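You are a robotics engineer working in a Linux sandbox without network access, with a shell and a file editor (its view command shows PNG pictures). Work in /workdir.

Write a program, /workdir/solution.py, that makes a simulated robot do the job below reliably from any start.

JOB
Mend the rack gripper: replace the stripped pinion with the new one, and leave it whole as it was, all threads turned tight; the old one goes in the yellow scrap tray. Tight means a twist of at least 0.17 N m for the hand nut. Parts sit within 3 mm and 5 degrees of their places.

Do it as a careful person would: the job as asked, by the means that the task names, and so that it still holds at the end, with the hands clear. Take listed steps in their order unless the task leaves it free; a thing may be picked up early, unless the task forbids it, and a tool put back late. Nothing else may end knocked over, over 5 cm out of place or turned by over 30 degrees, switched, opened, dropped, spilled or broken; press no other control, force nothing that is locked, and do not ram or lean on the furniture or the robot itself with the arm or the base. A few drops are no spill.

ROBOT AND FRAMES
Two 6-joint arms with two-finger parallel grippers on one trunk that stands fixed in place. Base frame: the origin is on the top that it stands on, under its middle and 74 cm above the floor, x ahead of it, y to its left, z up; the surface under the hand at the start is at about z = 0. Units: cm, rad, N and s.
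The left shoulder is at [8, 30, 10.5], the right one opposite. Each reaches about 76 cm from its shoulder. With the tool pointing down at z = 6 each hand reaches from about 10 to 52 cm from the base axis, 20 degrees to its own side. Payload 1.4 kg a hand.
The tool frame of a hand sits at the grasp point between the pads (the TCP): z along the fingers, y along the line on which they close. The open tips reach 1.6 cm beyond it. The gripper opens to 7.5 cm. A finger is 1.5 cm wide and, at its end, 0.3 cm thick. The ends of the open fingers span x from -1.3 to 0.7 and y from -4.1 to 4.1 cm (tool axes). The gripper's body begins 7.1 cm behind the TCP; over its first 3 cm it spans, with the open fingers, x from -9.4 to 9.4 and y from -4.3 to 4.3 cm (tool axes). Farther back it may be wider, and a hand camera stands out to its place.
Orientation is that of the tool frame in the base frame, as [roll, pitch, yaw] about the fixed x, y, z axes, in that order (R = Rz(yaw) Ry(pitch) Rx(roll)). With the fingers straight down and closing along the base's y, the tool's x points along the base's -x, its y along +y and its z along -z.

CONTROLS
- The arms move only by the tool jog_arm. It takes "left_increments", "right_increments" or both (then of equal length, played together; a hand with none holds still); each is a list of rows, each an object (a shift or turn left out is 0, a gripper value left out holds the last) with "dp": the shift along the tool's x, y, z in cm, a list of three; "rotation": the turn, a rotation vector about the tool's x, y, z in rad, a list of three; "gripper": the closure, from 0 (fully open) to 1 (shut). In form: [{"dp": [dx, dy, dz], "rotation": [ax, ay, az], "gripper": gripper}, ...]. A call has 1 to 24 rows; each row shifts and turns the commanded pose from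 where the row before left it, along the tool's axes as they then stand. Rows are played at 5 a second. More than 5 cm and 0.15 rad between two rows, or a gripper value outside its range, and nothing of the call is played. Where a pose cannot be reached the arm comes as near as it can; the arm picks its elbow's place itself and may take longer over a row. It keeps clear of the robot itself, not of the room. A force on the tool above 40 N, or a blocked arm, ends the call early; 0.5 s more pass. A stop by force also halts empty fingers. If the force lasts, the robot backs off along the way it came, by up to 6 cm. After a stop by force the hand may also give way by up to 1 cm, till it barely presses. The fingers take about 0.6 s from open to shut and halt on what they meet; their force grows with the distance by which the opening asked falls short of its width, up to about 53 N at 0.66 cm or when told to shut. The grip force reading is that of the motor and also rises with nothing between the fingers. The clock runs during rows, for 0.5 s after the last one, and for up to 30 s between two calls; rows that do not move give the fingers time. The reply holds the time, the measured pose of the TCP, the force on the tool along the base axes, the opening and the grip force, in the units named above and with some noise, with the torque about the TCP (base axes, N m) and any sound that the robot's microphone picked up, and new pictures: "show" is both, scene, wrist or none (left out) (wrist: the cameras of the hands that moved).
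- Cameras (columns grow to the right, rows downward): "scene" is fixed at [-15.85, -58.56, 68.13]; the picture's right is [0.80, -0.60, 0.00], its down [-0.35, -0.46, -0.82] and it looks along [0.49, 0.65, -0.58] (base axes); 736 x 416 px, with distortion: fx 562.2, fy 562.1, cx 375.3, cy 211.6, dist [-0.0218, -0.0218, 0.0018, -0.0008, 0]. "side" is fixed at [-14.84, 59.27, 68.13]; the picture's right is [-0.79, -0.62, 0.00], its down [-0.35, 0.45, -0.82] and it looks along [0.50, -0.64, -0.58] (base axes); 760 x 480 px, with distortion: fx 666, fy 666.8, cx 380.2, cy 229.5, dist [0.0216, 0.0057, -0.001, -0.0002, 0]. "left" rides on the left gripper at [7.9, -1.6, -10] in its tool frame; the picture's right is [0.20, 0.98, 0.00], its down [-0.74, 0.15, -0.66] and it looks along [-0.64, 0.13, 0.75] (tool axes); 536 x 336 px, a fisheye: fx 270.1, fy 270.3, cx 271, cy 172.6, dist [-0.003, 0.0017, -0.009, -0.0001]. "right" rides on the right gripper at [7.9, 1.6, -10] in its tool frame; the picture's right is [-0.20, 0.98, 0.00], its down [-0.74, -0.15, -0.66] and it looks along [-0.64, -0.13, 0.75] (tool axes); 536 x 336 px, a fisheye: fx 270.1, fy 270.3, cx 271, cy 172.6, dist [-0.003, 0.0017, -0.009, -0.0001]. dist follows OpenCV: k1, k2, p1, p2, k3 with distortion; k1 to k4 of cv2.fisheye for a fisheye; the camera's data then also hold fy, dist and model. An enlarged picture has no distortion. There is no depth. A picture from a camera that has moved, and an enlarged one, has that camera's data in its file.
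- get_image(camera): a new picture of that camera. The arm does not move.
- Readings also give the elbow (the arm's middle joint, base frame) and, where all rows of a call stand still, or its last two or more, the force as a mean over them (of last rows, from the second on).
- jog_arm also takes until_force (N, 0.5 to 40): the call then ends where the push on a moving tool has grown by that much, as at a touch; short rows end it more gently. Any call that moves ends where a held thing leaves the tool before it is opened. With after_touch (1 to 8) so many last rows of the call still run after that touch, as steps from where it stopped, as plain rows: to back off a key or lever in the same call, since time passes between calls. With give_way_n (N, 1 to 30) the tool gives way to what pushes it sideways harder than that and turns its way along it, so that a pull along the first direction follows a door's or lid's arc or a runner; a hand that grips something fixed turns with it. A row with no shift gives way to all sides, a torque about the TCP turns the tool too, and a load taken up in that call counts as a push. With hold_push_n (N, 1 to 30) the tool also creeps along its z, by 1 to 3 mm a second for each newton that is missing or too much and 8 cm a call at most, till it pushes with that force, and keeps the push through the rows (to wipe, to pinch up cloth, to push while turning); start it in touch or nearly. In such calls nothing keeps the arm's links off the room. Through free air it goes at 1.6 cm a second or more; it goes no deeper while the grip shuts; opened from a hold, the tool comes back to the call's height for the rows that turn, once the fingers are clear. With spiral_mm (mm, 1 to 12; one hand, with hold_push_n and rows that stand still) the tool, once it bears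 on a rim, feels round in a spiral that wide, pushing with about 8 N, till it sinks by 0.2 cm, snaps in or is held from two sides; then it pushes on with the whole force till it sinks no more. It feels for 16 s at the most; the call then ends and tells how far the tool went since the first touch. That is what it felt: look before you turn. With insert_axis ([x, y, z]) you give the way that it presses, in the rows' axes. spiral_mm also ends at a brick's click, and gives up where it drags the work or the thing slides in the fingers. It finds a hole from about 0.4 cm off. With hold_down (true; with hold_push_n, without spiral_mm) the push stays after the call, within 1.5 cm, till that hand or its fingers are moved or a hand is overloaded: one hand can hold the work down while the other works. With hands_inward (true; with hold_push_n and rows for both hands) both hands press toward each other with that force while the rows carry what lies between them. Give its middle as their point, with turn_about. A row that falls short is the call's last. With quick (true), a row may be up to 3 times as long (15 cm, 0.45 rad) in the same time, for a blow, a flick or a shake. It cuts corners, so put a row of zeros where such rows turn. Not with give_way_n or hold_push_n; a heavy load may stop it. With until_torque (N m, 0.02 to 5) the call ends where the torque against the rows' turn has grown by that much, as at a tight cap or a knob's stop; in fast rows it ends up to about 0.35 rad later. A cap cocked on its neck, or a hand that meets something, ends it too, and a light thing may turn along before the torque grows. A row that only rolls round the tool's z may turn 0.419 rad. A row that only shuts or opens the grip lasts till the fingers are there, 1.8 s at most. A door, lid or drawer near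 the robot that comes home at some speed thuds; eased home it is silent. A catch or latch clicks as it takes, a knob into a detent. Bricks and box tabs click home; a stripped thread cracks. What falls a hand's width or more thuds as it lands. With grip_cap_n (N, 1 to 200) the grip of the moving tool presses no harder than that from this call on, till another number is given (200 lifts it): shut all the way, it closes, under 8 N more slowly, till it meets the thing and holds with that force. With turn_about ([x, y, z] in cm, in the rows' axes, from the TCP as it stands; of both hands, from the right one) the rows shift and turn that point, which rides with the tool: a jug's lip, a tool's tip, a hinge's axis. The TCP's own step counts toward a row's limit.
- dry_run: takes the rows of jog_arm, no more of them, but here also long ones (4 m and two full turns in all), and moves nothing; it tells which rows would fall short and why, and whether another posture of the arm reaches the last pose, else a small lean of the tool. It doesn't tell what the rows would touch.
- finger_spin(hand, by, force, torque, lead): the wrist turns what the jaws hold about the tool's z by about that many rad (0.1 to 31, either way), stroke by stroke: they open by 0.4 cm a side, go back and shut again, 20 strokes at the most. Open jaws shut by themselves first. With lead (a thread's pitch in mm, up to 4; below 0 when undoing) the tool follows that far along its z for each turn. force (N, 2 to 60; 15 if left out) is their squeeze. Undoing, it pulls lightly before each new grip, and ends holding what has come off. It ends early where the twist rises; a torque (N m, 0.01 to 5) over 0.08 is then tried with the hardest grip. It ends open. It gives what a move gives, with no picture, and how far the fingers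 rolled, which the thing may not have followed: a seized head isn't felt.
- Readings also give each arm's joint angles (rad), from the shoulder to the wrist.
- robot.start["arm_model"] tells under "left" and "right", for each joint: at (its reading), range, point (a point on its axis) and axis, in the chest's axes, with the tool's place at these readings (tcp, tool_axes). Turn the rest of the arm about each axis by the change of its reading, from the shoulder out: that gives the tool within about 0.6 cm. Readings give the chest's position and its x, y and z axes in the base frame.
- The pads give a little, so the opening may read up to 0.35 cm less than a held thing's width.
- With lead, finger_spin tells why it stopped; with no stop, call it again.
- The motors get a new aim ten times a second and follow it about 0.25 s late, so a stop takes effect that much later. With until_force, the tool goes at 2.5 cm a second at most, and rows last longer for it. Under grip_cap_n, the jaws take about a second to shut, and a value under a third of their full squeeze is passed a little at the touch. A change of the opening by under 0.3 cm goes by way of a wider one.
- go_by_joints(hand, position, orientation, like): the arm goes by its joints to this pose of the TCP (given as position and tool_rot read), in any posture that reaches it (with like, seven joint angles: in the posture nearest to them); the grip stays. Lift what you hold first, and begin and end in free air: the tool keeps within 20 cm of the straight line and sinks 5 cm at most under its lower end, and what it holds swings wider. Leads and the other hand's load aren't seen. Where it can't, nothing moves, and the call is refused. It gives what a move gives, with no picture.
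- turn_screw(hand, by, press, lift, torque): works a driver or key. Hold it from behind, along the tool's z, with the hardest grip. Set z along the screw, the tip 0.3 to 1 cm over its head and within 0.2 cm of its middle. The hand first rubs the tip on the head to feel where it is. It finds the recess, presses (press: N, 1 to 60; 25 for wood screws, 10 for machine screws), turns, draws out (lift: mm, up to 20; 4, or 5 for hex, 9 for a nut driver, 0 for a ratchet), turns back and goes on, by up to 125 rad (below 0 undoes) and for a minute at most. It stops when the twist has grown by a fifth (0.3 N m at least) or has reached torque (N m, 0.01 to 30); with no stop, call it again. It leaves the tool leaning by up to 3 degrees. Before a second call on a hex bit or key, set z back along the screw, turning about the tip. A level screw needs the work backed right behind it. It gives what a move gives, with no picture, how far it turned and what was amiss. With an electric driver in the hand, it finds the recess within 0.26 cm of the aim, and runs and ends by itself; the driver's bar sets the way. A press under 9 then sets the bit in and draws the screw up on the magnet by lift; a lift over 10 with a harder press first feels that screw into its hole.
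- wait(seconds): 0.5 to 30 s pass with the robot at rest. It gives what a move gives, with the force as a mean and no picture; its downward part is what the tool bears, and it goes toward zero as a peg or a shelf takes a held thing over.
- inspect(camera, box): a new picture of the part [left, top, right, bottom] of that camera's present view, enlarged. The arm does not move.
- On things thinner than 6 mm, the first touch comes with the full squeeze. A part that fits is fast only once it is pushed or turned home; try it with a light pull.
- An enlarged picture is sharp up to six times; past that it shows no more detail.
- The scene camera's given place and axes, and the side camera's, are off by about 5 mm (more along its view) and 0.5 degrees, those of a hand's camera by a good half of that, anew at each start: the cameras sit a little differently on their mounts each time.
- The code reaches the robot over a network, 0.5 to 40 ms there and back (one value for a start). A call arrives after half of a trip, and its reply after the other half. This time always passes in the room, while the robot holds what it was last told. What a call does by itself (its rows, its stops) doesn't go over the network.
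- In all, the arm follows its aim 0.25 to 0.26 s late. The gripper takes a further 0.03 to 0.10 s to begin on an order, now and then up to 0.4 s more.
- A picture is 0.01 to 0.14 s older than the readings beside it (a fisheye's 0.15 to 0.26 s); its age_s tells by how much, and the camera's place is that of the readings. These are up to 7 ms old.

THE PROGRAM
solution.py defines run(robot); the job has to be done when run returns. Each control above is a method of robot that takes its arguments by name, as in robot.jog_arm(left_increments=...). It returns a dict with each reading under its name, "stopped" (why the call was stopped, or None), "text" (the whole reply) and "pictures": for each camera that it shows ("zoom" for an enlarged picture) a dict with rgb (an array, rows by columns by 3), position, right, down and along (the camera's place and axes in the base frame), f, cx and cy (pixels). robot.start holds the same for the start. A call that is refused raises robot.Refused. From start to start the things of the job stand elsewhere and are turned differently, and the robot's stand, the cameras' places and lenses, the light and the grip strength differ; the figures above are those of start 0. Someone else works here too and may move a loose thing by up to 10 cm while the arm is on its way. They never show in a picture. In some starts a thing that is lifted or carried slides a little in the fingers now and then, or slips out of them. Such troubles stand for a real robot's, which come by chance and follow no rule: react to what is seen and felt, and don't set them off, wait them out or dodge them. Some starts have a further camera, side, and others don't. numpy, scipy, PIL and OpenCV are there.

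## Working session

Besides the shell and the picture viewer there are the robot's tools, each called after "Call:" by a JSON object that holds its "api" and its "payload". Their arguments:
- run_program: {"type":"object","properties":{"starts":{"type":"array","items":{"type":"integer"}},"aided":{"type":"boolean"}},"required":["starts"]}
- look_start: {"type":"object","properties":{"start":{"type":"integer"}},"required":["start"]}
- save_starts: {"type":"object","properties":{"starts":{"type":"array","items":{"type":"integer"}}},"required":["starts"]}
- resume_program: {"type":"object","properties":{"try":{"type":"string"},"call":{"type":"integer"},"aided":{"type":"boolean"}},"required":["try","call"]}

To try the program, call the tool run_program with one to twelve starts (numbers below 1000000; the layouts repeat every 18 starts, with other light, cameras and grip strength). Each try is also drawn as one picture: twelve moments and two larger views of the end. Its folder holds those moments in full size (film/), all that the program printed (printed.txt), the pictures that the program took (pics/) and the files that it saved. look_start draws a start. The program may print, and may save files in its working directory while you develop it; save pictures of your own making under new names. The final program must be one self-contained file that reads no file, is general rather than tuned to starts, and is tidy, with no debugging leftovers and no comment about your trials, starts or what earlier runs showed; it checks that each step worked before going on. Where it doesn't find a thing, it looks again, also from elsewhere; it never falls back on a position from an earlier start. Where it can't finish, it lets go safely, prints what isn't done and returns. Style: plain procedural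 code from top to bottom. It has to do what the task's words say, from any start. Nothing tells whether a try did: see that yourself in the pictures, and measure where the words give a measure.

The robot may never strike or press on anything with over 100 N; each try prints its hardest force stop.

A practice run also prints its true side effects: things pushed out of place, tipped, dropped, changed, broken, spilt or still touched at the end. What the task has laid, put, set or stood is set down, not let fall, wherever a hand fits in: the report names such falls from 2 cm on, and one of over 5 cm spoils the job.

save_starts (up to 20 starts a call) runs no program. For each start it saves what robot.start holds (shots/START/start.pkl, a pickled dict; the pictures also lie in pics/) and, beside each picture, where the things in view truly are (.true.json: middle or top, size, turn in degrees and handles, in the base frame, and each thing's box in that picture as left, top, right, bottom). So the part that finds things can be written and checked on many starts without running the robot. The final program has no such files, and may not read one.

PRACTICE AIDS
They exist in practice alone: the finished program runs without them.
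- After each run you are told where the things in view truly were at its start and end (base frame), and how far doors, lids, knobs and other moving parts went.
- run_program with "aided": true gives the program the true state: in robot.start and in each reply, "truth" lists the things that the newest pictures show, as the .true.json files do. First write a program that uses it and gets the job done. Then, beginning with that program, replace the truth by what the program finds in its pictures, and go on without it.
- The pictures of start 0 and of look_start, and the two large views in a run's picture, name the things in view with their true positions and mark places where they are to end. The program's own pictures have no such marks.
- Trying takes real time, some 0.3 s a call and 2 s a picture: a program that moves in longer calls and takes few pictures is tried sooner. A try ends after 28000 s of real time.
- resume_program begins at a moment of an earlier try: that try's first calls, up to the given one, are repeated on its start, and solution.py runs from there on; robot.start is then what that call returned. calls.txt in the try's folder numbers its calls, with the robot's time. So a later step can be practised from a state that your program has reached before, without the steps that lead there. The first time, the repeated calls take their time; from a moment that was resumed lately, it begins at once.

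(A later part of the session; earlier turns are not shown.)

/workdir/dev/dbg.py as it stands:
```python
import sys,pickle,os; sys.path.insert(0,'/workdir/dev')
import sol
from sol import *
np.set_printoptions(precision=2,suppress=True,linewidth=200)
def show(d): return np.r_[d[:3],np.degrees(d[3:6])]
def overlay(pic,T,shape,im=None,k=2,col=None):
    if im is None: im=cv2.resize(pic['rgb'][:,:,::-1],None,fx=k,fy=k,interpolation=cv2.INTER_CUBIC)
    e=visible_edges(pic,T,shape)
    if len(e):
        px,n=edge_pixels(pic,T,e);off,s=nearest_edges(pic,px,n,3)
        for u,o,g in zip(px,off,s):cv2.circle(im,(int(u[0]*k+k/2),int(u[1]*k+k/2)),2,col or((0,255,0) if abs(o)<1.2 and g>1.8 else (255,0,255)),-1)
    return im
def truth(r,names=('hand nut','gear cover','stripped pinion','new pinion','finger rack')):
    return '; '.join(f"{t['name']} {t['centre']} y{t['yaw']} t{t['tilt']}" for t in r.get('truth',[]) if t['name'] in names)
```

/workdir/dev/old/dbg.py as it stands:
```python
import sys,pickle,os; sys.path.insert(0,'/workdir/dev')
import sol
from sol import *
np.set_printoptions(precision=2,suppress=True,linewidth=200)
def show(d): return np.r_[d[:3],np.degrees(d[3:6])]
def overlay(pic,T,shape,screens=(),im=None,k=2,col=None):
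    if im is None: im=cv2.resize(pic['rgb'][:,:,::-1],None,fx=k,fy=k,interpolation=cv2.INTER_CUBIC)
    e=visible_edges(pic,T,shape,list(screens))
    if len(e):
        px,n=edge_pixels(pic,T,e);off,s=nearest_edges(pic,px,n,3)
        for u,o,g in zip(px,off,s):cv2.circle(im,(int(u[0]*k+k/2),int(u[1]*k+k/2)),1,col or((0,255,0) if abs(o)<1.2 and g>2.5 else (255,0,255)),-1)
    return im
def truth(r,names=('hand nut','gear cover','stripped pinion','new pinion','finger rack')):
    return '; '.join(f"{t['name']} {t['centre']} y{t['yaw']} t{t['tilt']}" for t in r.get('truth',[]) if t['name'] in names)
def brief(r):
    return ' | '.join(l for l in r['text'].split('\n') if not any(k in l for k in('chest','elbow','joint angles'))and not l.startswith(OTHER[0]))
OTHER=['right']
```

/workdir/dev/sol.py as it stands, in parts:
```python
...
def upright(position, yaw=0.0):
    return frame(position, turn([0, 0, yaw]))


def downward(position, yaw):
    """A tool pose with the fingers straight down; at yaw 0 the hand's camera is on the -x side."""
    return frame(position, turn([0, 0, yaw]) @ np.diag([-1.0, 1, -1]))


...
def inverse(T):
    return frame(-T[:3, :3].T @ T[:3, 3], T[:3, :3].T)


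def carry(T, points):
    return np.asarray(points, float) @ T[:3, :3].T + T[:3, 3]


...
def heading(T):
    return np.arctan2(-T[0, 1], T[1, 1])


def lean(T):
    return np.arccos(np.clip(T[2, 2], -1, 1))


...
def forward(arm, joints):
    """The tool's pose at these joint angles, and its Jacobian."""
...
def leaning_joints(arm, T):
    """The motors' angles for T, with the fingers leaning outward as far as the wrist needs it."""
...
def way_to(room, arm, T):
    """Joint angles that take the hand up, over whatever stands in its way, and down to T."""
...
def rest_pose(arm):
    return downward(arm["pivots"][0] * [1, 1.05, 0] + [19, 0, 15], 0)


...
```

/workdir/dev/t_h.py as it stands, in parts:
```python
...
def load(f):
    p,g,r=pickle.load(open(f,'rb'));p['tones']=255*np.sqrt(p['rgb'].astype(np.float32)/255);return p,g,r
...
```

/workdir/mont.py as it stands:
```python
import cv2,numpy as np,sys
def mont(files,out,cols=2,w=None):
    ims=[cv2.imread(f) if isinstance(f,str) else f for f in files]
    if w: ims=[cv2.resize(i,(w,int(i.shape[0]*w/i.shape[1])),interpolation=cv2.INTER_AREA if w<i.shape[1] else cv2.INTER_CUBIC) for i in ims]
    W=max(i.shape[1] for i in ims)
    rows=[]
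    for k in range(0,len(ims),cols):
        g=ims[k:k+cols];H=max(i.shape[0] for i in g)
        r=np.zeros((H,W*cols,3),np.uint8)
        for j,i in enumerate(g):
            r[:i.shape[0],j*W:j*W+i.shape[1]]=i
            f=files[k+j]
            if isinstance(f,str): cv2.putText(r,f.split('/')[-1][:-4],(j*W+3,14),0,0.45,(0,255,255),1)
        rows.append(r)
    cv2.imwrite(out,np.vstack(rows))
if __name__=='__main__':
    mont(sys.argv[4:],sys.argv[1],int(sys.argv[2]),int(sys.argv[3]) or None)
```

```bash
cd /workdir; cat dev/p9*.py dev/log.py
```

```text
# ---------------------------------------------------------------- the job

def new_room(start):
    """What is known of the room; until the housing is seen, it is supposed to stand between the arms."""
    arms = {hand: new_arm(start, hand) for hand in ("left", "right")}
    H = frame(sum(rest_pose(arm)[:3, 3] for arm in arms.values()) * [0.5, 0.5, 0])
    parts = [dict(new_part(name, colour, (x, 0, z)), pose=H @ frame([x, 0, z])) for name, colour, x, z in (
        ("near nut", "blue", -STUD_X, DECK + 0.8), ("far nut", "blue", STUD_X, DECK + 0.8), ("cover", "tinted", 0, DECK),
        ("stripped pinion", "brown", 0, FLOOR), ("new pinion", "white", 0, FLOOR))]
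    parts[-1]["lost"] = True
    return {"arms": arms, "housing": H, "housing lost": True, "racks": [0.0, 0.0], "tray": None, "parts": parts,
            "cameras": {name: dict(picture, pose=camera_pose(picture), green=table_colour(picture))
                        for name, picture in start["pictures"].items()},
            "bare": np.zeros(GRID.shape[:2], bool)}


def worker(room):
    return min(room["arms"].values(), key=lambda arm: polar(arm, room["housing"][:3, 3])[0] - 2 * arm["calibrated"])


def look_at_racks(robot, room, arm):
    make_ready(robot, room, arm)
    travel(robot, room, arm, over_housing(room, arm))
    open_clear(robot, room, arm, 7.5)
    measure_racks(room, take_bearings(robot, room, arm, 1.5))


def survey(robot, room):
    """Calibrate the hand that will work on the housing, and note where the racks stand."""
    arm = worker(room)
    look_at_racks(robot, room, arm)
    view(robot, room, arm["hand"])
    room["rack places"] = list(room["racks"])


def square_racks(robot, room):
    """Slide the racks back if they have crept from where they stood."""
    arm = worker(room)
    for _ in range(4):
        look_at_racks(robot, room, arm)
        misses = np.subtract(room["racks"], room["rack places"])
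        k = np.abs(misses).argmax()
        if abs(misses[k]) < 0.15:
            return
        push_rack(robot, room, arm, (1, -1)[k], room["rack places"][k], misses[k])
    raise Trouble("the racks do not go back to their places")


def take_off(robot, room, part):
    """Take a nut or the cover off the housing and set it down on the table."""
    if not at_housing(room, part["pose"][:3, 3], part["radius"] + 1) and part_points(part)[:, 2].max() < part["height"] + 0.7:
        return
    arm = worker(room)
    keep_track(robot, room)
    place = free_spot(room, part, [arm])
    if part["seated"] and part["colour"] == "blue":
        unscrew(robot, room, arm, part)
    else:
        take(robot, room, part, arm)
    set_down(robot, room, arm, place)


def scrap(robot, room, part):
    keep_track(robot, room)
    arm = worker(room)
    if polar(arm, room["tray"][:3, 3])[0] > 43:
        arm = min(room["arms"].values(), key=lambda arm: polar(arm, room["tray"][:3, 3])[0])
    if length(part["pose"][:2, 3] - room["tray"][:2, 3]) < 9:
        make_ready(robot, room, arm)
        go_to_look(robot, room, arm, part["pose"][:3, 3])
        if lies_in_tray(robot, room, arm, part):
            return
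    take(robot, room, part, arm)
    for _ in range(3):
        travel(robot, room, arm, raised(placing_for(room, arm, room["tray"]), 7))
        radius, pose = spot_tray(view(robot, room, arm["hand"]))
        if radius < 1.5:
            break
        room["tray"] = pose
        if radius > 3.4:
            set_down(robot, room, arm, pose)
            if part["lost"] or not lies_in_tray(robot, room, arm, part):
                raise Trouble(f"the {part['name']} is not seen in the tray")
            return
    room["tray"] = None
    raise Trouble("the tray is not where it was")


def fit_in(robot, room, part):
    """Put the new pinion on its pin, in mesh with the racks, or the cover on its studs."""
    if part["seated"]:
        return
    arm = worker(room)
    take(robot, room, part, arm)
    if part["colour"] == "tinted":
        seat(robot, room, arm, part["place"], (STUD_TOP, FLOOR + 2.4))
    else:
        seat(robot, room, arm, part["place"] @ upright([0, 0, 0], np.mean(room["racks"]) / PITCH_RADIUS), (PIN_TOP, DECK))
    let_go(robot, arm)
    confirm_seat(robot, room, arm, part)


def fit_nut(robot, room, nut):
    arm = worker(room)
    if nut["seated"]:
        get_to_nut(robot, room, arm, nut)
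    else:
        take(robot, room, nut, arm)
        seat(robot, room, arm, raised(nut["place"], THREAD_LENGTH), [STUD_TOP])
        arm["held"] = None
    screw_on(robot, arm, nut)
    set_opening(robot, arm, nut["gape"])
    shift_up(robot, arm, 2.5, 0.8)
    confirm_seat(robot, room, arm, nut)


def free_hands(robot, room):
    """Lift the hands straight up from whatever they are at, and set down what they hold."""
    for arm in room["arms"].values():
        if arm["held"] is None and arm["opening"] < 6:
            set_opening(robot, arm, min(arm["opening"] + 0.8, 6.25))
        if meant_pose(arm)[2, 3] < 12.5:
            shift_up(robot, arm, 13 - meant_pose(arm)[2, 3], 1)
            correct_aim(arm, 0.7)
    for arm in room["arms"].values():
        if arm["held"]:
            set_down(robot, room, arm, free_spot(room, arm["held"], [arm]))


def find_things(robot, room):
    if room["housing lost"]:
        find_housing(robot, room)
    if room["tray"] is None:
        find_tray(robot, room)
    for part in room["parts"]:
        if part["lost"]:
            find_part(robot, room, part)


def clear_hands(robot, room):
    for arm in room["arms"].values():
        withdraw(robot, room, arm)


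def attempt(robot, room, step, *arguments):
    """Do a step, and after trouble do it again with free hands; tells whether it was done."""
    for tries in range(10):
        try:
            if tries:
                free_hands(robot, room)
            if step is not clear_hands:
                find_things(robot, room)
            step(robot, room, *arguments)
            return True
        except (Trouble, robot.Refused) as trouble:
            print("Trouble:", trouble)
    return False


def run(robot):
    room = new_room(robot.start)
    near, far, cover, old, new = room["parts"]
    steps = [("look the gripper over", survey), ("take off the near nut", take_off, near),
             ("take off the far nut", take_off, far), ("take off the cover", take_off, cover),
             ("scrap the stripped pinion", scrap, old), ("line up the racks", square_racks),
             ("fit the new pinion", fit_in, new), ("fit the cover", fit_in, cover),
             ("screw on the far nut", fit_nut, far), ("screw on the near nut", fit_nut, near),
             ("leave the racks as they were", square_racks)]
    while steps and attempt(robot, room, *steps[0][1:]):
        steps.pop(0)
    if steps:
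        attempt(robot, room, free_hands)
    if not attempt(robot, room, clear_hands):
        steps.append(("take the hands away",))
    print("Not done: " + ", ".join(step[0] for step in steps) if steps else "Done.")
"""Development logging wrapped round sol's functions."""
from dbg import *
import time,traceback
LOG=open('log.txt','w');T0=time.time();STATE={'n':0,'calls':0,'clock':0,'truth':[]}
def say(*a):
    print('%3d %5.0f'%(STATE['calls'],STATE['clock']),*a,file=LOG,flush=True)
class Spy:
    def __init__(s,robot,first=0):s.robot=robot;s.start=robot.start;s.Refused=robot.Refused;STATE['calls']=first
    def __getattr__(s,name):
        def f(**k):
            r=getattr(s.robot,name)(**k);STATE['calls']+=1
            STATE['clock']=r.get('clock',STATE['clock']);STATE['reply']=r if 'left_force' in r else STATE.get('reply')
            if r.get('truth'):
                STATE['truth']=r['truth'];now=tr('finger rack')
                if now.count(';') and now!=STATE.get('racks'):say('RACKS',now);STATE['racks']=now
                for n in('leaflet','scrap tray','parts bin','housing','dish'):
                    now=tr(n)
                    if now and now!=STATE.get(n):say('THING',n,now);STATE[n]=now
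            if r.get('stopped'):say('STOPPED',r['stopped'])
            for l in r['text'].split('\n'):
                if 'sound' in l or 'hear' in l or 'short' in l:say('TEXT',l)
            return r
        return f
def tr(name=None):
    return '; '.join(f"{t['centre']} y{t['yaw']:.0f} t{t['tilt']}" for t in STATE['truth'] if name in t['name'] and 'centre' in t)
def P(T):return '-' if T is None else f'{T[:3,3]} y{np.degrees(heading(T)):.1f} t{np.degrees(lean(T)):.1f}'
def key(part):return {'blue':'hand nut','tinted':'gear cover','brown':'stripped','white':'new pinion'}[part['colour']]
def wrapf(name,after=None,before=None):
    f=getattr(sol,name)
    def g(*a,**k):
        b=before(*a,**k) if before else None
        r=f(*a,**k)
        if after:after(r,b,*a,**k)
        return r
    setattr(sol,name,g)
def fs(r,b,picture,guesses,shape,*a,**k):
    STATE['q']=r[1];n=STATE['calls']
    cv2.imwrite('f%03d.jpg'%n,overlay(picture,r[0],shape,k=1),[1,88]);STATE['pic']=picture
    pickle.dump((dict(picture,tones=None),guesses,r,STATE['truth']),open('f%03d.pkl'%n,'wb'))
def force(arm):
    r=STATE['reply'];h=arm['hand'];return f"F{r[h+'_force']} Mz{r[h+'_moment'][2]} o{r[h+'_opening']} g{r[h+'_grasp_force']}"
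def err(arm):return show(difference(true_pose(arm),meant_pose(arm)))
wrapf('find_shape',fs)
wrapf('take_bearings',lambda r,b,robot,room,arm,*a:say('  bearings q%.2f'%STATE['q'],show(difference(true_pose(arm),b)),'err',err(arm)),lambda robot,room,arm,*a:true_pose(arm))
wrapf('calibrate_camera',lambda r,b,robot,room,arm:say('mount q%.2f'%STATE['q'],show(difference(arm['mount'],b))),lambda robot,room,arm:arm['mount'])
wrapf('calibrate_arm',lambda r,b,robot,room,arm,f:say('calibrated',arm['hand'],'q%.2f'%STATE['q'],P(room['housing']),tr('housing'),arm['offsets']*1000))
wrapf('find_housing',lambda r,b,robot,room:say('housing q%.2f'%STATE['q'],P(room['housing'])))
wrapf('find_tray',lambda r,b,robot,room:say('tray',P(room['tray']),tr('tray')))
wrapf('sight_part',lambda r,b,robot,room,c,part,span:say('  sight',c,part['name'],r,'q%.2f'%STATE['q'],P(part['pose']),'true',tr(key(part))))
wrapf('search_for',lambda r,b,robot,room,c,part,place,span:say('  search',c,part['name'],place,r,'q%.2f'%STATE['q'],P(part['pose']),part['seated'],'true',tr(key(part)),'%.0fs'%(time.time()-b)),lambda *a:time.time())
wrapf('note_pose',lambda r,b,room,part,T,*a:say('    noted',r,P(T),'off place',show(difference(T,room['housing']@part['place']))[:3]) if at_housing(room,T[:3,3]) else None)
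wrapf('lies_in_tray',lambda r,b,*a:say('  in tray',r))
wrapf('pick_up',None,lambda robot,room,arm,part,need,square:say('pick_up',arm['hand'],part['name'],need,square))
wrapf('check_hold',lambda r,b,robot,room,arm:say('  hold',r,'q%.2f'%STATE['q'],show(difference(arm['hold'],b)),P(true_pose(arm)@arm['hold']),'true',tr(key(arm['held']))),lambda robot,room,arm:arm['hold'])
wrapf('measure_racks',lambda r,b,room,p:say('racks',np.array(room['racks']),tr('finger rack')))
wrapf('free_spot',lambda r,b,room,part,arms:say('spot',part['name'],P(r)))
wrapf('glide',lambda r,b,robot,arm,T,*a:say('    glide',arm['hand'],P(T),'err',err(arm),force(arm)))
wrapf('travel',lambda r,b,robot,room,arm,T:say('    travel',arm['hand'],P(T),'err',err(arm)))
wrapf('arrive',lambda r,b,robot,room,arm,T:say('    arrive',arm['hand'],P(T),'err',err(arm)))
wrapf('stroke',lambda r,b,robot,arm,*a,**k:say('    stroke err',err(arm),force(arm),tr('hand nut')))
wrapf('press_home',lambda r,b,*a:say('  press_home',r,tr('pinion'),tr('cover'),tr('rack')))
wrapf('tighten',lambda r,b,*a:say('  tighten',r))
wrapf('spot_tray',lambda r,b,p:say('  tray spot %.1f'%r[0],P(r[1])))
_attempt=sol.attempt
def attempt(robot,room,step,*a):
    STATE['room']=room;STATE['step']=step.__name__+' '+(a[0]['name'] if a else '')
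    r=_attempt(robot,room,step,*a);keep(room,STATE['step']);return r
sol.attempt=attempt
def shout(*a):
    print(*a)
    if a[0]=='Trouble:':say('!!!!!',a[1],'| nuts',tr('hand nut'),'| cover',tr('gear cover'),'| old',tr('stripped'),'| new',tr('new pinion'));keep(STATE['room'],'trouble')
    else:say('END',*a,'| nuts',tr('hand nut'),'| cover',tr('gear cover'),'| old',tr('stripped'),'| new',tr('new pinion'),'| racks',tr('finger rack'),'| H',tr('housing'))
sol.print=shout
def keep(room,name):
    pickle.dump(room,open('room%d.pkl'%STATE['calls'],'wb'));say('=====',name,'real %.0f'%(time.time()-T0))
def restore(robot,run,call):
    room=pickle.load(open(f'/workdir/runs/{run}/room{call}.pkl','rb'))
    for arm in room['arms'].values():note_reply(arm,robot.start) if 'left_position' in robot.start else None
    return Spy(robot,call),room
```

```bash
cd /workdir; grep -v "^ *[0-9]* *[0-9]*     \(glide\|stroke\)" runs/019_start16/log.txt | cut -c1-260 | awk 'NR>60' | head -130
```

```text
116   242     travel right [ 24.46 -21.2    3.16] y2.1 t179.8 err [ 0.06 -0.13  0.14 -0.31 -0.26  0.12]
117   242   hold True q0.88 [ 0.07 -0.01 -0.02  0.23 -0.49  0.88] [ 24.4  -21.35   1.46] y1.5 t0.9 true [25.3, -22.0, 1.9] y-91 t1
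122   247   sight right cover True q0.80 [ 24.26 -21.32  -0.04] y1.6 t0.0 true [25.2, -22.0, 0.4] y-91 t0
122   247 ===== take_off cover real 409
124   247   tray spot 1.1 [ 35.96 -36.88   0.4 ] y-0.0 t0.0
124   247   tray spot 5.5 [ 38.51 -30.97   0.4 ] y-0.0 t0.0
124   247 pick_up right stripped pinion -3 True
126   253     travel right [27.69 -4.15 12.8 ] y2.2 t180.0 err [-0.05  0.03 -0.04  0.05  0.28 -0.4 ]
127   253   bearings q0.94 [ 0.13 -0.12  0.01  0.07 -0.23 -0.29] err [-0.05  0.03 -0.04  0.05  0.28 -0.4 ]
128   256     arrive right [27.69 -4.15  8.8 ] y2.2 t180.0 err [-0.01  0.1   0.05  0.12  0.06  0.  ]
129   256   bearings q0.90 [-0.12  0.12  0.01  0.03  0.1   0.36] err [-0.01  0.1   0.05  0.12  0.06  0.  ]
130   258     arrive right [27.69 -4.15  8.8 ] y2.2 t180.0 err [0.06 0.01 0.11 0.16 0.16 0.3 ]
131   258   bearings q0.88 [-0.02  0.   -0.02 -0.02 -0.   -0.05] err [0.06 0.01 0.11 0.16 0.16 0.3 ]
133   261 RACKS [29.7, -3.3, 7.0] y-90 t0; [28.3, -6.8, 7.0] y90 t0
135   269     travel right [ 38.65 -30.95  10.31] y0.3 t179.6 err [ 0.01 -0.08  0.01 -0.66 -0.12  0.08]
136   269   tray spot 4.6 [ 37.5 -28.    0.4] y-0.0 t0.0
137   272     travel right [ 37.6  -28.     4.61] y0.3 t179.6 err [-0.   -0.03  0.26 -0.03 -0.47 -0.43]
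138   272   hold True q0.80 [ 0.09  0.   -0.06 -0.35 -0.09  2.31] [ 37.43 -28.03   2.02] y-2.7 t0.7 true [38.1, -29.4, 3.3] y-95 t1
143   277   sight right stripped pinion True q0.77 [ 37.35 -28.03   0.42] y-2.6 t0.0 true [38.1, -29.4, 1.6] y-95 t0
144   277   in tray True
144   277 ===== scrap stripped pinion real 453
145   282     travel right [27.69 -4.15 13.  ] y50.0 t180.0 err [-0.17 -0.17 -0.25 -0.17  0.33  0.26]
147   284   bearings q0.83 [ 0.17 -0.11 -0.04 -0.2   0.35 -0.14] err [-0.12 -0.14 -0.21  0.01  0.19  0.14]
147   284 racks [-0.11 -0.  ] [29.7, -3.3, 7.0] y-90 t0; [28.3, -6.8, 7.0] y90 t0
147   284 ===== square_racks  real 459
147   284 pick_up right new pinion 0.4 True
149   292     arrive right [35.61 10.61  4.7 ] y166.6 t180.0 err [-0.07  0.18 -0.02  0.31  0.27  0.22]
150   292   sight right new pinion True q0.93 [35.17 11.23  0.32] y-11.7 t0.0 true [36.8, 10.1, 1.2] y-26 t0
150   292 pick_up left new pinion 0.4 True
152   301     travel right [ 25.01 -31.49  15.  ] y-0.0 t180.0 err [-0.29 -0.18 -0.04 -0.44  0.08 -0.48]
154   308     travel left [23.15  2.99 15.5 ] y-57.6 t172.4 err [-0.08  0.06 -0.22  0.32  0.16  0.11]
155   308 calibrated left q0.88 [27.69 -4.15  0.  ] y2.2 t0.0 [29.0, -5.0, 3.6] y-90 t0 [19.89 -8.75 30.51 45.58 60.81 -8.83]
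157   314     arrive left [35.17 11.23  5.02] y-37.4 t180.0 err [ 0.18 -0.1   0.27 -0.26 -0.23 -0.02]
158   314   sight left new pinion True q0.94 [35.   10.84 -0.1 ] y-11.2 t0.0 true [36.8, 10.1, 1.2] y-26 t0
159   317     arrive left [35.   10.84  4.6 ] y-36.9 t180.0 err [ 0.01 -0.02 -0.02 -0.08  0.05  0.12]
160   317   sight left new pinion True q0.92 [34.97 10.84 -0.06] y-11.2 t0.0 true [36.8, 10.1, 1.2] y-26 t0
163   321 spot new pinion [14.8  1.2  0. ] y2.2 t0.0
164   326     travel left [14.75  1.25  4.22] y-49.5 t179.8 err [-0.13 -0.03 -0.02  0.11 -0.11 -0.04]
165   326   hold True q0.94 [ 0.05  0.04 -0.02 -0.5   0.61 -1.65] [14.67  1.23  1.3 ] y-21.9 t0.9 true [16.6, 0.5, 2.3] y-37 t1
170   331   sight left new pinion True q0.93 [14.75  1.26  0.25] y-21.7 t0.0 true [16.6, 0.4, 1.2] y-37 t0
170   331 pick_up right new pinion 0.4 True
171   337 RACKS [29.3, -2.3, 7.8] y-91 t10; [28.3, -6.8, 7.0] y90 t0
172   339     travel left [25.01 31.51 15.  ] y-0.0 t180.0 err [-0.05  0.21 -0.41  0.34  0.57 -0.18]
174   347     arrive right [14.75  1.26  4.95] y55.4 t180.0 err [ 0.05  0.16  0.43  0.58 -0.11  0.27]
175   347   sight right new pinion True q0.92 [15.2   0.81  0.16] y-22.0 t0.0 true [16.6, 0.4, 1.2] y-37 t0
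176   350     arrive right [15.2   0.81  4.86] y55.2 t180.0 err [ 0.01  0.02 -0.05 -0.04 -0.11  0.01]
177   350   sight right new pinion True q0.96 [15.24  0.81  0.14] y-22.0 t0.0 true [16.6, 0.4, 1.2] y-37 t0
181   357     travel right [27.69 -4.15 12.8 ] y-0.0 t179.8 err [ 0.04 -0.22 -0.1  -0.45  0.1  -0.19]
182   357   bearings q0.86 [-0.13  0.06 -0.04  0.54 -0.32  0.43] err [ 0.04 -0.22 -0.1  -0.45  0.1  -0.2 ]
183   360 RACKS [29.1, -2.4, 7.7] y-91 t9; [28.3, -6.8, 7.0] y90 t0
183   360     arrive right [27.69 -4.15  9.14] y-0.0 t179.8 err [ 0.02  0.14  0.17  0.31 -0.05  0.29]
184   360   bearings q0.85 [ 0.02  0.01  0.09 -0.01  0.15 -0.21] err [ 0.02  0.14  0.17  0.31 -0.05  0.29]
185   360   hold True q0.93 [ 0.05 -0.02 -0.01  0.34  0.31 -0.19] [27.66 -4.    6.36] y-77.0 t0.4 true [29.0, -4.8, 7.5] y-92 t1
186   363 RACKS [28.1, -3.3, 6.9] y-85 t33; [28.3, -6.8, 7.0] y90 t0
186   363     arrive right [27.73 -4.15  9.13] y-0.2 t179.4 err [-0.09 -0.02 -0.22 -0.09  0.36 -0.01]
187   363   bearings q0.82 [-0.05  0.03 -0.02 -0.37 -0.09  0.01] err [-0.09 -0.02 -0.22 -0.09  0.36 -0.01]
188   363   hold True q0.94 [-0.   -0.    0.01 -0.    0.02  0.01] [27.54 -4.17  5.85] y-77.3 t0.5 true [28.9, -5.0, 7.0] y-92 t1
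189   366 RACKS [27.8, -3.1, 5.6] y-87 t72; [28.3, -6.8, 7.0] y90 t0
189   366     arrive right [27.72 -4.15  9.14] y-0.2 t179.4 err [ 0.1   0.16  0.25  0.3  -0.33 -0.12]
190   366   bearings q0.82 [-0.   -0.01  0.01  0.05  0.05  0.03] err [ 0.1   0.16  0.25  0.3  -0.33 -0.12]
191   366   hold True q0.92 [ 0.    0.   -0.   -0.09 -0.02 -0.02] [27.8  -3.98  6.36] y-77.3 t0.5 true [29.2, -4.8, 7.5] y-92 t0
192   368     arrive right [27.72 -4.15  9.14] y-0.2 t179.5 err [ 0.05  0.    0.21 -0.07 -0.48  0.15]
193   368   bearings q0.84 [ 0.04  0.02  0.01  0.16 -0.   -0.08] err [ 0.05  0.    0.21 -0.07 -0.48  0.15]
194   368   hold True q0.93 [-0.   -0.    0.    0.   -0.01  0.03] [27.81 -4.13  6.32] y-77.2 t0.5 true [29.2, -5.0, 7.5] y-92 t1
195   370   press_home False [29.2, -5.0, 7.4] y-92 t1; [38.1, -29.4, 1.6] y-95 t0 [25.2, -22.0, 0.4] y-91 t0 [27.8, -3.1, 5.6] y-87 t72; [28.3, -6.8, 7.0] y90 t0
196   372 RACKS [27.8, -3.0, 5.6] y-87 t72; [28.3, -6.8, 7.0] y90 t0
197   374     arrive right [27.72 -4.15  9.14] y-0.2 t179.5 err [ 0.   -0.01  0.28  0.72 -0.49 -0.02]
198   374   bearings q0.84 [-0.03 -0.02  0.01 -0.14 -0.1   0.09] err [ 0.   -0.01  0.28  0.72 -0.49 -0.02]
199   374   hold True q0.93 [-0.01  0.01 -0.   -0.29 -0.31  0.08] [27.7  -4.14  6.39] y-77.2 t1.2 true [29.1, -5.0, 7.6] y-92 t1
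200   376 RACKS [28.4, -2.8, 5.4] y-92 t76; [28.3, -6.8, 7.0] y90 t0
200   376     arrive right [27.73 -4.14  9.13] y-0.1 t179.9 err [-0.03  0.03 -0.17 -0.25  0.57 -0.03]
201   376   bearings q0.81 [ 0.02  0.01  0.    0.04  0.06 -0.03] err [-0.03  0.03 -0.17 -0.25  0.57 -0.03]
202   376   hold True q0.94 [ 0.    0.   -0.01 -0.03 -0.03 -0.  ] [27.64 -4.12  5.94] y-77.3 t0.6 true [29.0, -5.0, 7.1] y-92 t1
203   378 RACKS [28.4, -2.7, 5.4] y-93 t76; [28.3, -6.8, 7.0] y90 t0
203   378   press_home False [29.0, -5.0, 7.0] y-92 t0; [38.1, -29.4, 1.6] y-95 t0 [25.2, -22.0, 0.4] y-91 t0 [28.4, -2.7, 5.4] y-93 t76; [28.3, -6.8, 7.0] y90 t0
205   382     arrive right [27.85 -4.14  9.13] y2.2 t179.9 err [-0.02  0.01  0.02 -0.28  0.21 -0.1 ]
206   382   bearings q0.82 [-0.   -0.   -0.01 -0.03 -0.06 -0.06] err [-0.02  0.01  0.02 -0.28  0.21 -0.1 ]
207   382   hold True q0.95 [-0.    0.   -0.01 -0.01 -0.15  0.01] [27.78 -4.16  6.12] y-75.1 t0.3 true [29.1, -5.0, 7.3] y-90 t1
208   384   press_home False [29.2, -5.1, 7.2] y-90 t0; [38.1, -29.4, 1.6] y-95 t0 [25.2, -22.0, 0.4] y-91 t0 [28.4, -2.7, 5.4] y-93 t76; [28.3, -6.8, 7.0] y90 t0
209   386 RACKS [28.3, -2.7, 5.4] y-93 t76; [28.3, -6.8, 7.0] y90 t0
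210   388 RACKS [28.5, -2.7, 5.4] y-94 t77; [28.3, -6.8, 7.0] y90 t0
210   388     arrive right [27.62 -4.15  9.12] y-2.4 t179.9 err [-0.02 -0.02 -0.29 -0.2   0.14  0.16]
211   388   bearings q0.81 [-0.   -0.02 -0.04  0.08  0.09  0.07] err [-0.02 -0.02 -0.29 -0.2   0.14  0.16]
212   388   hold True q0.94 [ 0.01  0.01 -0.02 -0.09 -0.13  0.  ] [27.53 -4.19  5.79] y-79.3 t0.1 true [28.9, -5.0, 6.9] y-94 t0
213   390 RACKS [28.5, -2.7, 5.4] y-94 t76; [28.3, -6.8, 7.0] y90 t0
213   390   press_home False [28.9, -5.0, 6.9] y-94 t0; [38.1, -29.4, 1.6] y-95 t0 [25.2, -22.0, 0.4] y-91 t0 [28.5, -2.7, 5.4] y-94 t76; [28.3, -6.8, 7.0] y90 t0
214   391 RACKS [28.5, -2.7, 5.4] y-94 t77; [28.3, -6.8, 7.0] y90 t0
215   393     arrive right [27.75 -4.03  9.1 ] y-0.1 t179.8 err [ 0.02 -0.04  0.    0.26 -0.22 -0.11]
216   393   bearings q0.81 [-0.01  0.04  0.03 -0.13 -0.05 -0.1 ] err [ 0.02 -0.04  0.    0.26 -0.22 -0.11]
217   393   hold True q0.94 [-0.    0.    0.   -0.01  0.01  0.01] [27.71 -4.03  6.13] y-77.4 t0.3 true [29.1, -4.9, 7.3] y-92 t0
218   396 RACKS [28.4, -2.7, 5.3] y-94 t77; [28.3, -6.8, 7.0] y90 t0
218   396   press_home False [29.0, -5.0, 7.0] y-92 t0; [38.1, -29.4, 1.6] y-95 t0 [25.2, -22.0, 0.4] y-91 t0 [28.4, -2.7, 5.3] y-94 t77; [28.3, -6.8, 7.0] y90 t0
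219   397 RACKS [28.4, -2.7, 5.4] y-94 t77; [28.3, -6.8, 7.0] y90 t0
220   399 RACKS [28.4, -2.7, 5.3] y-94 t77; [28.3, -6.8, 7.0] y90 t0
220   399     arrive right [27.75 -4.27  9.1 ] y-0.1 t179.8 err [ 0.03 -0.    0.02 -0.14  0.03 -0.16]
221   399   bearings q0.83 [ 0.02 -0.01 -0.03  0.06 -0.02  0.04] err [ 0.03 -0.    0.02 -0.14  0.03 -0.16]
222   399   hold True q0.95 [-0.01 -0.    0.02 -0.03 -0.12 -0.02] [27.74 -4.3   6.06] y-77.3 t0.1 true [29.1, -5.1, 7.2] y-92 t0
223   401   press_home False [29.1, -5.2, 7.2] y-92 t0; [38.1, -29.4, 1.6] y-95 t0 [25.2, -22.0, 0.4] y-91 t0 [28.4, -2.7, 5.3] y-94 t77; [28.3, -6.8, 7.0] y90 t0
224   402 RACKS [28.4, -2.7, 5.4] y-94 t77; [28.3, -6.8, 7.0] y90 t0
224   402 !!!!! the new pinion does not go into its place | nuts [19.6, -4.2, 0.7] y-82 t0; [19.3, -10.5, 0.7] y136 t0 | cover [25.2, -22.0, 0.4] y-91 t0 | old [38.1, -29.4, 1.6] y-95 t0 | new [29.0, -5.3, 7.4] y-92 t0
224   402 ===== trouble real 622
226   405 spot new pinion [14.8  1.2  0. ] y2.2 t0.0
227   408     travel right [14.83  1.25  4.32] y53.6 t179.7 err [ 0.18  0.14  0.03 -0.02 -0.17  0.09]
228   408   hold True q0.92 [ 0.01  0.   -0.02 -0.04 -0.   -0.02] [14.98  1.33  1.35] y-23.4 t0.1 true [16.8, 0.8, 2.4] y-39 t0
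233   414   sight right new pinion True q0.95 [14.87  1.22  0.3 ] y-23.5 t0.0 true [16.6, 0.7, 1.2] y-39 t0
233   414 pick_up right new pinion 0.4 True
234   416     arrive right [14.87  1.22  5.  ] y53.7 t180.0 err [-0.05  0.04  0.07  0.14  0.17  0.05]
235   416   sight right new pinion True q0.94 [15.02  1.2   0.16] y-23.7 t0.0 true [16.6, 0.7, 1.2] y-39 t0
236   418     arrive right [15.02  1.2   4.86] y53.5 t180.0 err [ 0.    0.03 -0.   -0.06  0.18 -0.17]
237   418   sight right new pinion True q0.95 [15.07  1.19  0.13] y-23.7 t0.0 true [16.6, 0.7, 1.2] y-39 t0
241   426     travel right [27.7  -4.14 12.8 ] y25.7 t179.7 err [-0.09 -0.15 -0.12 -0.58 -0.14 -0.02]
242   426   bearings q0.75 [-0.03  0.08 -0.06  0.15 -0.21  0.16] err [-0.09 -0.15 -0.12 -0.58 -0.14 -0.02]
243   430     arrive right [27.7  -4.14  9.01] y25.7 t179.7 err [ 0.01  0.14  0.01  0.47 -0.08  0.09]
244   430   bearings q0.79 [ 0.03 -0.1   0.07 -0.09  0.22 -0.13] err [ 0.01  0.14  0.01  0.47 -0.08  0.09]
245   430   hold True q0.95 [ 0.05 -0.01 -0.03  0.12 -0.06 -0.15] [27.67 -4.12  6.22] y-51.4 t0.3 true [29.1, -5.0, 7.4] y-66 t0
246   432 RACKS [28.4, -2.7, 5.3] y-94 t77; [28.3, -6.8, 7.0] y90 t0
246   432   press_home False [29.0, -5.1, 7.0] y-67 t0; [38.1, -29.4, 1.6] y-95 t0 [25.2, -22.0, 0.4] y-91 t0 [28.4, -2.7, 5.3] y-94 t77; [28.3, -6.8, 7.0] y90 t0
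247   434 RACKS [28.4, -2.7, 5.4] y-94 t77; [28.3, -6.8, 7.0] y90 t0
248   436     arrive right [27.75 -4.11  8.98] y25.6 t179.8 err [0.04 0.05 0.05 0.25 0.14 0.05]
249   436   bearings q0.78 [-0.02  0.   -0.04 -0.   -0.01  0.01] err [0.04 0.05 0.05 0.25 0.14 0.05]
250   436   hold True q0.95 [-0.01  0.    0.01 -0.05 -0.05 -0.04] [27.7  -4.09  6.1 ] y-51.4 t0.3 true [29.1, -4.9, 7.3] y-67 t0
251   438 RACKS [28.4, -2.7, 5.3] y-94 t77; [28.3, -6.8, 7.0] y90 t0
251   438   press_home False [29.0, -5.1, 7.0] y-67 t0; [38.1, -29.4, 1.6] y-95 t0 [25.2, -22.0, 0.4] y-91 t0 [28.4, -2.7, 5.3] y-94 t77; [28.3, -6.8, 7.0] y90 t0
252   440 RACKS [28.4, -2.7, 5.4] y-94 t77; [28.3, -6.8, 7.0] y90 t0
253   443 RACKS [28.4, -2.7, 5.3] y-94 t77; [28.3, -6.8, 7.0] y90 t0
253   443     arrive right [27.88 -4.14  8.99] y2.1 t179.8 err [ 0.01 -0.04  0.01 -0.28 -0.24 -0.03]
254   443   bearings q0.80 [ 0.04  0.03  0.01 -0.08  0.08 -0.08] err [ 0.01 -0.04  0.01 -0.28 -0.24 -0.03]
255   443   hold True q0.94 [-0.    0.   -0.01  0.07 -0.08  0.07] [27.87 -4.18  6.13] y-75.1 t0.5 true [29.2, -5.0, 7.3] y-90 t1
256   445   press_home False [29.2, -5.1, 7.2] y-90 t0; [38.1, -29.4, 1.6] y-95 t0 [25.2, -22.0, 0.4] y-91 t0 [28.4, -2.7, 5.3] y-94 t77; [28.3, -6.8, 7.0] y90 t0
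257   447 RACKS [28.4, -2.7, 5.4] y-94 t77; [28.3, -6.8, 7.0] y90 t0
```

```bash
cd /workdir; ls runs/019_start16 | grep -v "^f[0-9]" | head -40; sed -n 145,176p runs/019_start16/calls.txt | cut -c1-200; python3 - <<'E'
import pickle,sys
sys.path.insert(0,'dev')
for n in (147,150,155,158,160,165,170,175):
    try:
        p=pickle.load(open('runs/019_start16/f%03d.pkl'%n,'rb'))
        print(n,[(t['name'],t.get('centre'),t.get('tilt')) for t in p[3] if 'rack' in t['name']])
    except Exception as e: print(n,e)
E
```

```text
calls.txt
film
film.png
log.txt
pics
printed.txt
room103.pkl
room122.pkl
room144.pkl
room147.pkl
room224.pkl
room275.pkl
room29.pkl
room329.pkl
room389.pkl
room458.pkl
room529.pkl
room585.pkl
room63.pkl
room644.pkl
room703.pkl
room774.pkl
room782.pkl
room784.pkl
solution.py
145 282.5 s jog_arm
146 284.3 s jog_arm
147 284.3 s inspect
148 286.4 s jog_arm
149 291.7 s jog_arm
150 291.7 s inspect
151 297.6 s jog_arm
152 301.4 s jog_arm
153 306.8 s jog_arm
154 307.5 s jog_arm
155 307.5 s inspect
156 309.0 s jog_arm
157 314.3 s jog_arm
158 314.3 s inspect
159 316.7 s jog_arm
160 316.8 s inspect
161 318.7 s jog_arm
162 319.6 s jog_arm
163 320.8 s jog_arm
164 325.9 s jog_arm
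165 325.9 s inspect
166 328.0 s jog_arm
167 328.9 s jog_arm
168 329.9 s jog_arm
169 331.2 s jog_arm
170 331.2 s inspect
171 336.9 s jog_arm
172 338.9 s jog_arm
173 344.4 s jog_arm
174 347.3 s jog_arm
175 347.3 s inspect
176 349.8 s jog_arm
147 [('finger rack', [29.7, -3.3, 7.0], 0), ('finger rack', [28.3, -6.8, 7.0], 0)]
150 [('finger rack', [29.7, -3.3, 7.0], 0), ('finger rack', [28.3, -6.8, 7.0], 0)]
155 [('finger rack', [29.7, -3.3, 7.0], 0), ('finger rack', [28.3, -6.8, 7.0], 0)]
158 [('finger rack', [29.7, -3.3, 7.0], 0), ('finger rack', [28.3, -6.8, 7.0], 0)]
160 [('finger rack', [29.7, -3.3, 7.0], 0), ('finger rack', [28.3, -6.8, 7.0], 0)]
165 [('finger rack', [29.7, -3.3, 7.0], 0), ('finger rack', [28.3, -6.8, 7.0], 0)]
170 [('finger rack', [29.7, -3.3, 7.0], 0), ('finger rack', [28.3, -6.8, 7.0], 0)]
175 [('finger rack', [29.3, -2.3, 7.8], 10), ('finger rack', [28.3, -6.8, 7.0], 0)]
```

```bash
cd /workdir; cat dev/dbg.py | head -40; cat dev/fake.py; grep -n "^17[01]\|^16[6-9]" runs/019_start16/log.txt | cut -c1-200
```

```text
import sys,pickle,os; sys.path.insert(0,'/workdir/dev')
import sol
from sol import *
np.set_printoptions(precision=2,suppress=True,linewidth=200)
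def show(d): return np.r_[d[:3],np.degrees(d[3:6])]
def overlay(pic,T,shape,im=None,k=2,col=None):
    if im is None: im=cv2.resize(pic['rgb'][:,:,::-1],None,fx=k,fy=k,interpolation=cv2.INTER_CUBIC)
    e=visible_edges(pic,T,shape)
    if len(e):
        px,n=edge_pixels(pic,T,e);off,s=nearest_edges(pic,px,n,3)
        for u,o,g in zip(px,off,s):cv2.circle(im,(int(u[0]*k+k/2),int(u[1]*k+k/2)),2,col or((0,255,0) if abs(o)<1.2 and g>1.8 else (255,0,255)),-1)
    return im
def truth(r,names=('hand nut','gear cover','stripped pinion','new pinion','finger rack')):
    return '; '.join(f"{t['name']} {t['centre']} y{t['yaw']} t{t['tilt']}" for t in r.get('truth',[]) if t['name'] in names)
"""The planning code on the known layouts, without pictures or motion."""
from dbg import *
import json,time
def truth_of(s):
    T={}
    for c in('scene','side','left','right'):
        for t in json.load(open(f'/workdir/shots/{s}/pics/000_{c}.true.json'))['things']:T[t['name']]=t
    return T
def room_of(s,cams=('scene','side')):
    st=pickle.load(open(f'/workdir/shots/{s}/start.pkl','rb'));T=truth_of(s);room=new_room(st)
    for c in cams:room['bare']|=cv2.erode(plan_view(room['cameras'][c],'table',0),np.ones((3,3),np.uint8))>.9
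    note_housing(room,upright(T['gripper housing']['centre'][:2]+[0]));room['tray']=upright(T['scrap tray']['centre'][:2]+[.4])
    room['parts'][4].update(pose=upright(T['new pinion']['centre'][:2]+[0]),lost=False)
    for arm in room['arms'].values():arm['meant']=arm['joints']=leaning_joints(arm,rest_pose(arm));arm['opening']=3.5
    return room
if __name__=='__main__':
  ims=[]
  for s in range(18):
    room=room_of(s);arm=worker(room);t0=time.time();out=f"{s} {arm['hand']} "
    try:
        for p in room['parts'][:3]:
            if p['colour']=='blue':out+='%.1f '%np.diff(stroke_ends(arm,nut_grasp(p)+[0,0,1.5]))[0]
            else:out+='G%s '%(grasp_for(room,arm,p,p['pose']) is not None)
            p['pose']=free_spot(room,p,[arm]);p['seated']=False;out+=str(p['pose'][:2,3].round())
        old,new=room['parts'][3:]
        for n,p,pose in(('old',old,old['pose']),('tray',old,room['tray']),('new',new,new['pose'])):
            out+=f' {n}:'+''.join(a['hand'][0] for a in room['arms'].values() if grasp_for(room,a,p,pose) is not None)
        for arm in room['arms'].values():
          g=grasp_for(room,arm,new,new['pose'])
          if g is not None:
            try:w=way_to(room,arm,raised(g,2.5));out+=' rows %d top %.1f'%(len(w),max(forward(arm,j)[0][2,3] for j in w))
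            except Trouble as e:out+=' NOWAY'
    except Trouble as e:out+=' '+str(e)
    print(out,'%.1fs'%(time.time()-t0))
    ims.append(cv2.applyColorMap(np.clip(np.sqrt(ground(room))*60,0,255).astype('u1')[::-1,::-1],cv2.COLORMAP_TURBO))
  cv2.imwrite('../v/a.png',np.vstack([np.hstack(ims[i:i+6]) for i in(0,6,12)]))
167:166   328     glide left [14.75  1.25  2.65] y-49.5 t179.8 err [-0.08 -0.01  0.44  0.23 -0.08  0.13] F[0.2, -0.4, 5.3] Mz-0.03 o1.42 g38.0
168:167   329     glide left [14.75  1.25  3.04] y-49.5 t179.8 err [-0.08  0.    0.11  0.23 -0.08  0.13] F[1.4, -0.6, 1.2] Mz-0.04 o1.42 g38.0
169:169   331     glide left [14.75  1.25  5.06] y-49.5 t179.8 err [-0.15  0.27 -0.27  0.65  0.06  0.02] F[-1.3, -0.9, -1.9] Mz-0.03 o2.83 g0.0
170:170   331   sight left new pinion True q0.93 [14.75  1.26  0.25] y-21.7 t0.0 true [16.6, 0.4, 1.2] y-37 t0
171:170   331 pick_up right new pinion 0.4 True
172:171   337 RACKS [29.3, -2.3, 7.8] y-91 t10; [28.3, -6.8, 7.0] y90 t0
```

```bash
cd /workdir; ls runs/019_start16/film; python3 mont.py v/a.png 2 900 runs/019_start16/f165.jpg runs/019_start16/f170.jpg runs/019_start16/f175.jpg runs/019_start16/f182.jpg; ls runs/019_start16/pics | sed -n 40,70p | tr '\n' ' '
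```

```text
00_0s.png
01_36s.png
02_68s.png
03_123s.png
04_184s.png
05_260s.png
06_363s.png
07_531s.png
08_624s.png
09_770s.png
10_900s.png
11_1082s.png
029_scene.png 030_side.json 030_side.png 031_zoom.json 031_zoom.png 033_zoom.json 033_zoom.png 034_right.json 034_right.png 035_scene.json 035_scene.png 036_side.json 036_side.png 040_zoom.json 040_zoom.png 074_zoom.json 074_zoom.png 079_zoom.json 079_zoom.png 080_scene.json 080_scene.png 081_side.json 081_side.png 083_zoom.json 083_zoom.png 086_zoom.json 086_zoom.png 088_zoom.json 088_zoom.png 122_zoom.json 122_zoom.png 
```

```bash
cd /workdir/dev; python3 - <<'E'
from dbg import *
room=pickle.load(open('../runs/019_start16/room224.pkl','rb'))
arm=room['arms']['left']
room['arms']['right']['held']=None
new=room['parts'][4];new['pose']=upright([14.75,1.26,0]);
arm['meant']=arm['joints']=leaning_joints(arm,downward([14.75,1.25,5.06],np.radians(-49.5)));arm['opening']=2.8
way=way_to(room,arm,rest_pose(arm))
H=room['housing'];fin=carry(H,[0,5.67,9.9]);print(fin)
for j in way:
    T=forward(arm,j+arm['offsets'])[0]
    print(T[:3,3],'yaw %.0f lean %.0f'%(np.degrees(heading(T)),180-np.degrees(lean(T))),'finger top in tool',carry(inverse(T),fin))
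E
```

```text
[27.47  1.51  9.9 ]
[14.75  1.25  5.06] yaw -50 lean 0 finger top in tool [-8.06  9.84 -4.84]
[14.75  1.25  5.06] yaw -50 lean 0 finger top in tool [-8.06  9.84 -4.84]
[16.36  2.34  5.4 ] yaw -47 lean 0 finger top in tool [-8.15  7.59 -4.5 ]
[17.88  3.51  5.4 ] yaw -45 lean 0 finger top in tool [-8.2   5.35 -4.5 ]
[19.28  4.76  5.4 ] yaw -43 lean 0 finger top in tool [-8.22  3.15 -4.5 ]
[20.58  6.09  5.4 ] yaw -40 lean 0 finger top in tool [-8.21  0.97 -4.5 ]
[21.77  7.47  5.4 ] yaw -38 lean 0 finger top in tool [-8.16 -1.18 -4.5 ]
[22.83  8.91  5.4 ] yaw -36 lean 0 finger top in tool [-8.08 -3.3  -4.5 ]
[23.79 10.39  5.4 ] yaw -33 lean 0 finger top in tool [-7.96 -5.38 -4.5 ]
[24.62 11.9   5.4 ] yaw -31 lean 0 finger top in tool [-7.8  -7.43 -4.5 ]
[25.33 13.44  5.4 ] yaw -29 lean 0 finger top in tool [-7.61 -9.43 -4.5 ]
[25.93 15.    5.4 ] yaw -26 lean 0 finger top in tool [ -7.39 -11.39  -4.5 ]
[26.41 16.57  5.4 ] yaw -24 lean 0 finger top in tool [ -7.13 -13.3   -4.5 ]
[26.77 18.13  5.4 ] yaw -22 lean 0 finger top in tool [ -6.84 -15.16  -4.5 ]
[27.02 19.69  5.4 ] yaw -20 lean 0 finger top in tool [ -6.51 -16.97  -4.5 ]
[27.15 21.23  5.4 ] yaw -17 lean 0 finger top in tool [ -6.15 -18.73  -4.5 ]
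[27.18 22.74  5.4 ] yaw -15 lean 0 finger top in tool [ -5.76 -20.43  -4.5 ]
[27.1  24.22  5.4 ] yaw -13 lean 0 finger top in tool [ -5.33 -22.08  -4.5 ]
[26.93 25.67  5.4 ] yaw -10 lean 0 finger top in tool [ -4.88 -23.66  -4.5 ]
[26.65 27.07  5.4 ] yaw -8 lean 0 finger top in tool [ -4.39 -25.19  -4.5 ]
[26.29 28.41  5.4 ] yaw -6 lean 0 finger top in tool [ -3.87 -26.64  -4.5 ]
[25.83 29.7   5.4 ] yaw -3 lean 0 finger top in tool [ -3.33 -28.04  -4.5 ]
[25.3  30.92  5.4 ] yaw -1 lean 0 finger top in tool [ -2.76 -29.36  -4.5 ]
[25.01 31.51  5.4 ] yaw 0 lean 0 finger top in tool [ -2.46 -30.    -4.5 ]
[25.01 31.51  5.4 ] yaw 0 lean 0 finger top in tool [ -2.46 -30.    -4.5 ]
[25.01 31.51  7.32] yaw -0 lean 0 finger top in tool [ -2.46 -30.    -2.58]
[25.01 31.51  9.24] yaw -0 lean 0 finger top in tool [ -2.46 -30.    -0.66]
[25.01 31.51 11.16] yaw -0 lean 0 finger top in tool [ -2.46 -30.     1.26]
[25.01 31.51 13.08] yaw -0 lean 0 finger top in tool [ -2.46 -30.     3.18]
[25.01 31.51 15.  ] yaw -0 lean 0 finger top in tool [ -2.46 -30.     5.1 ]
```

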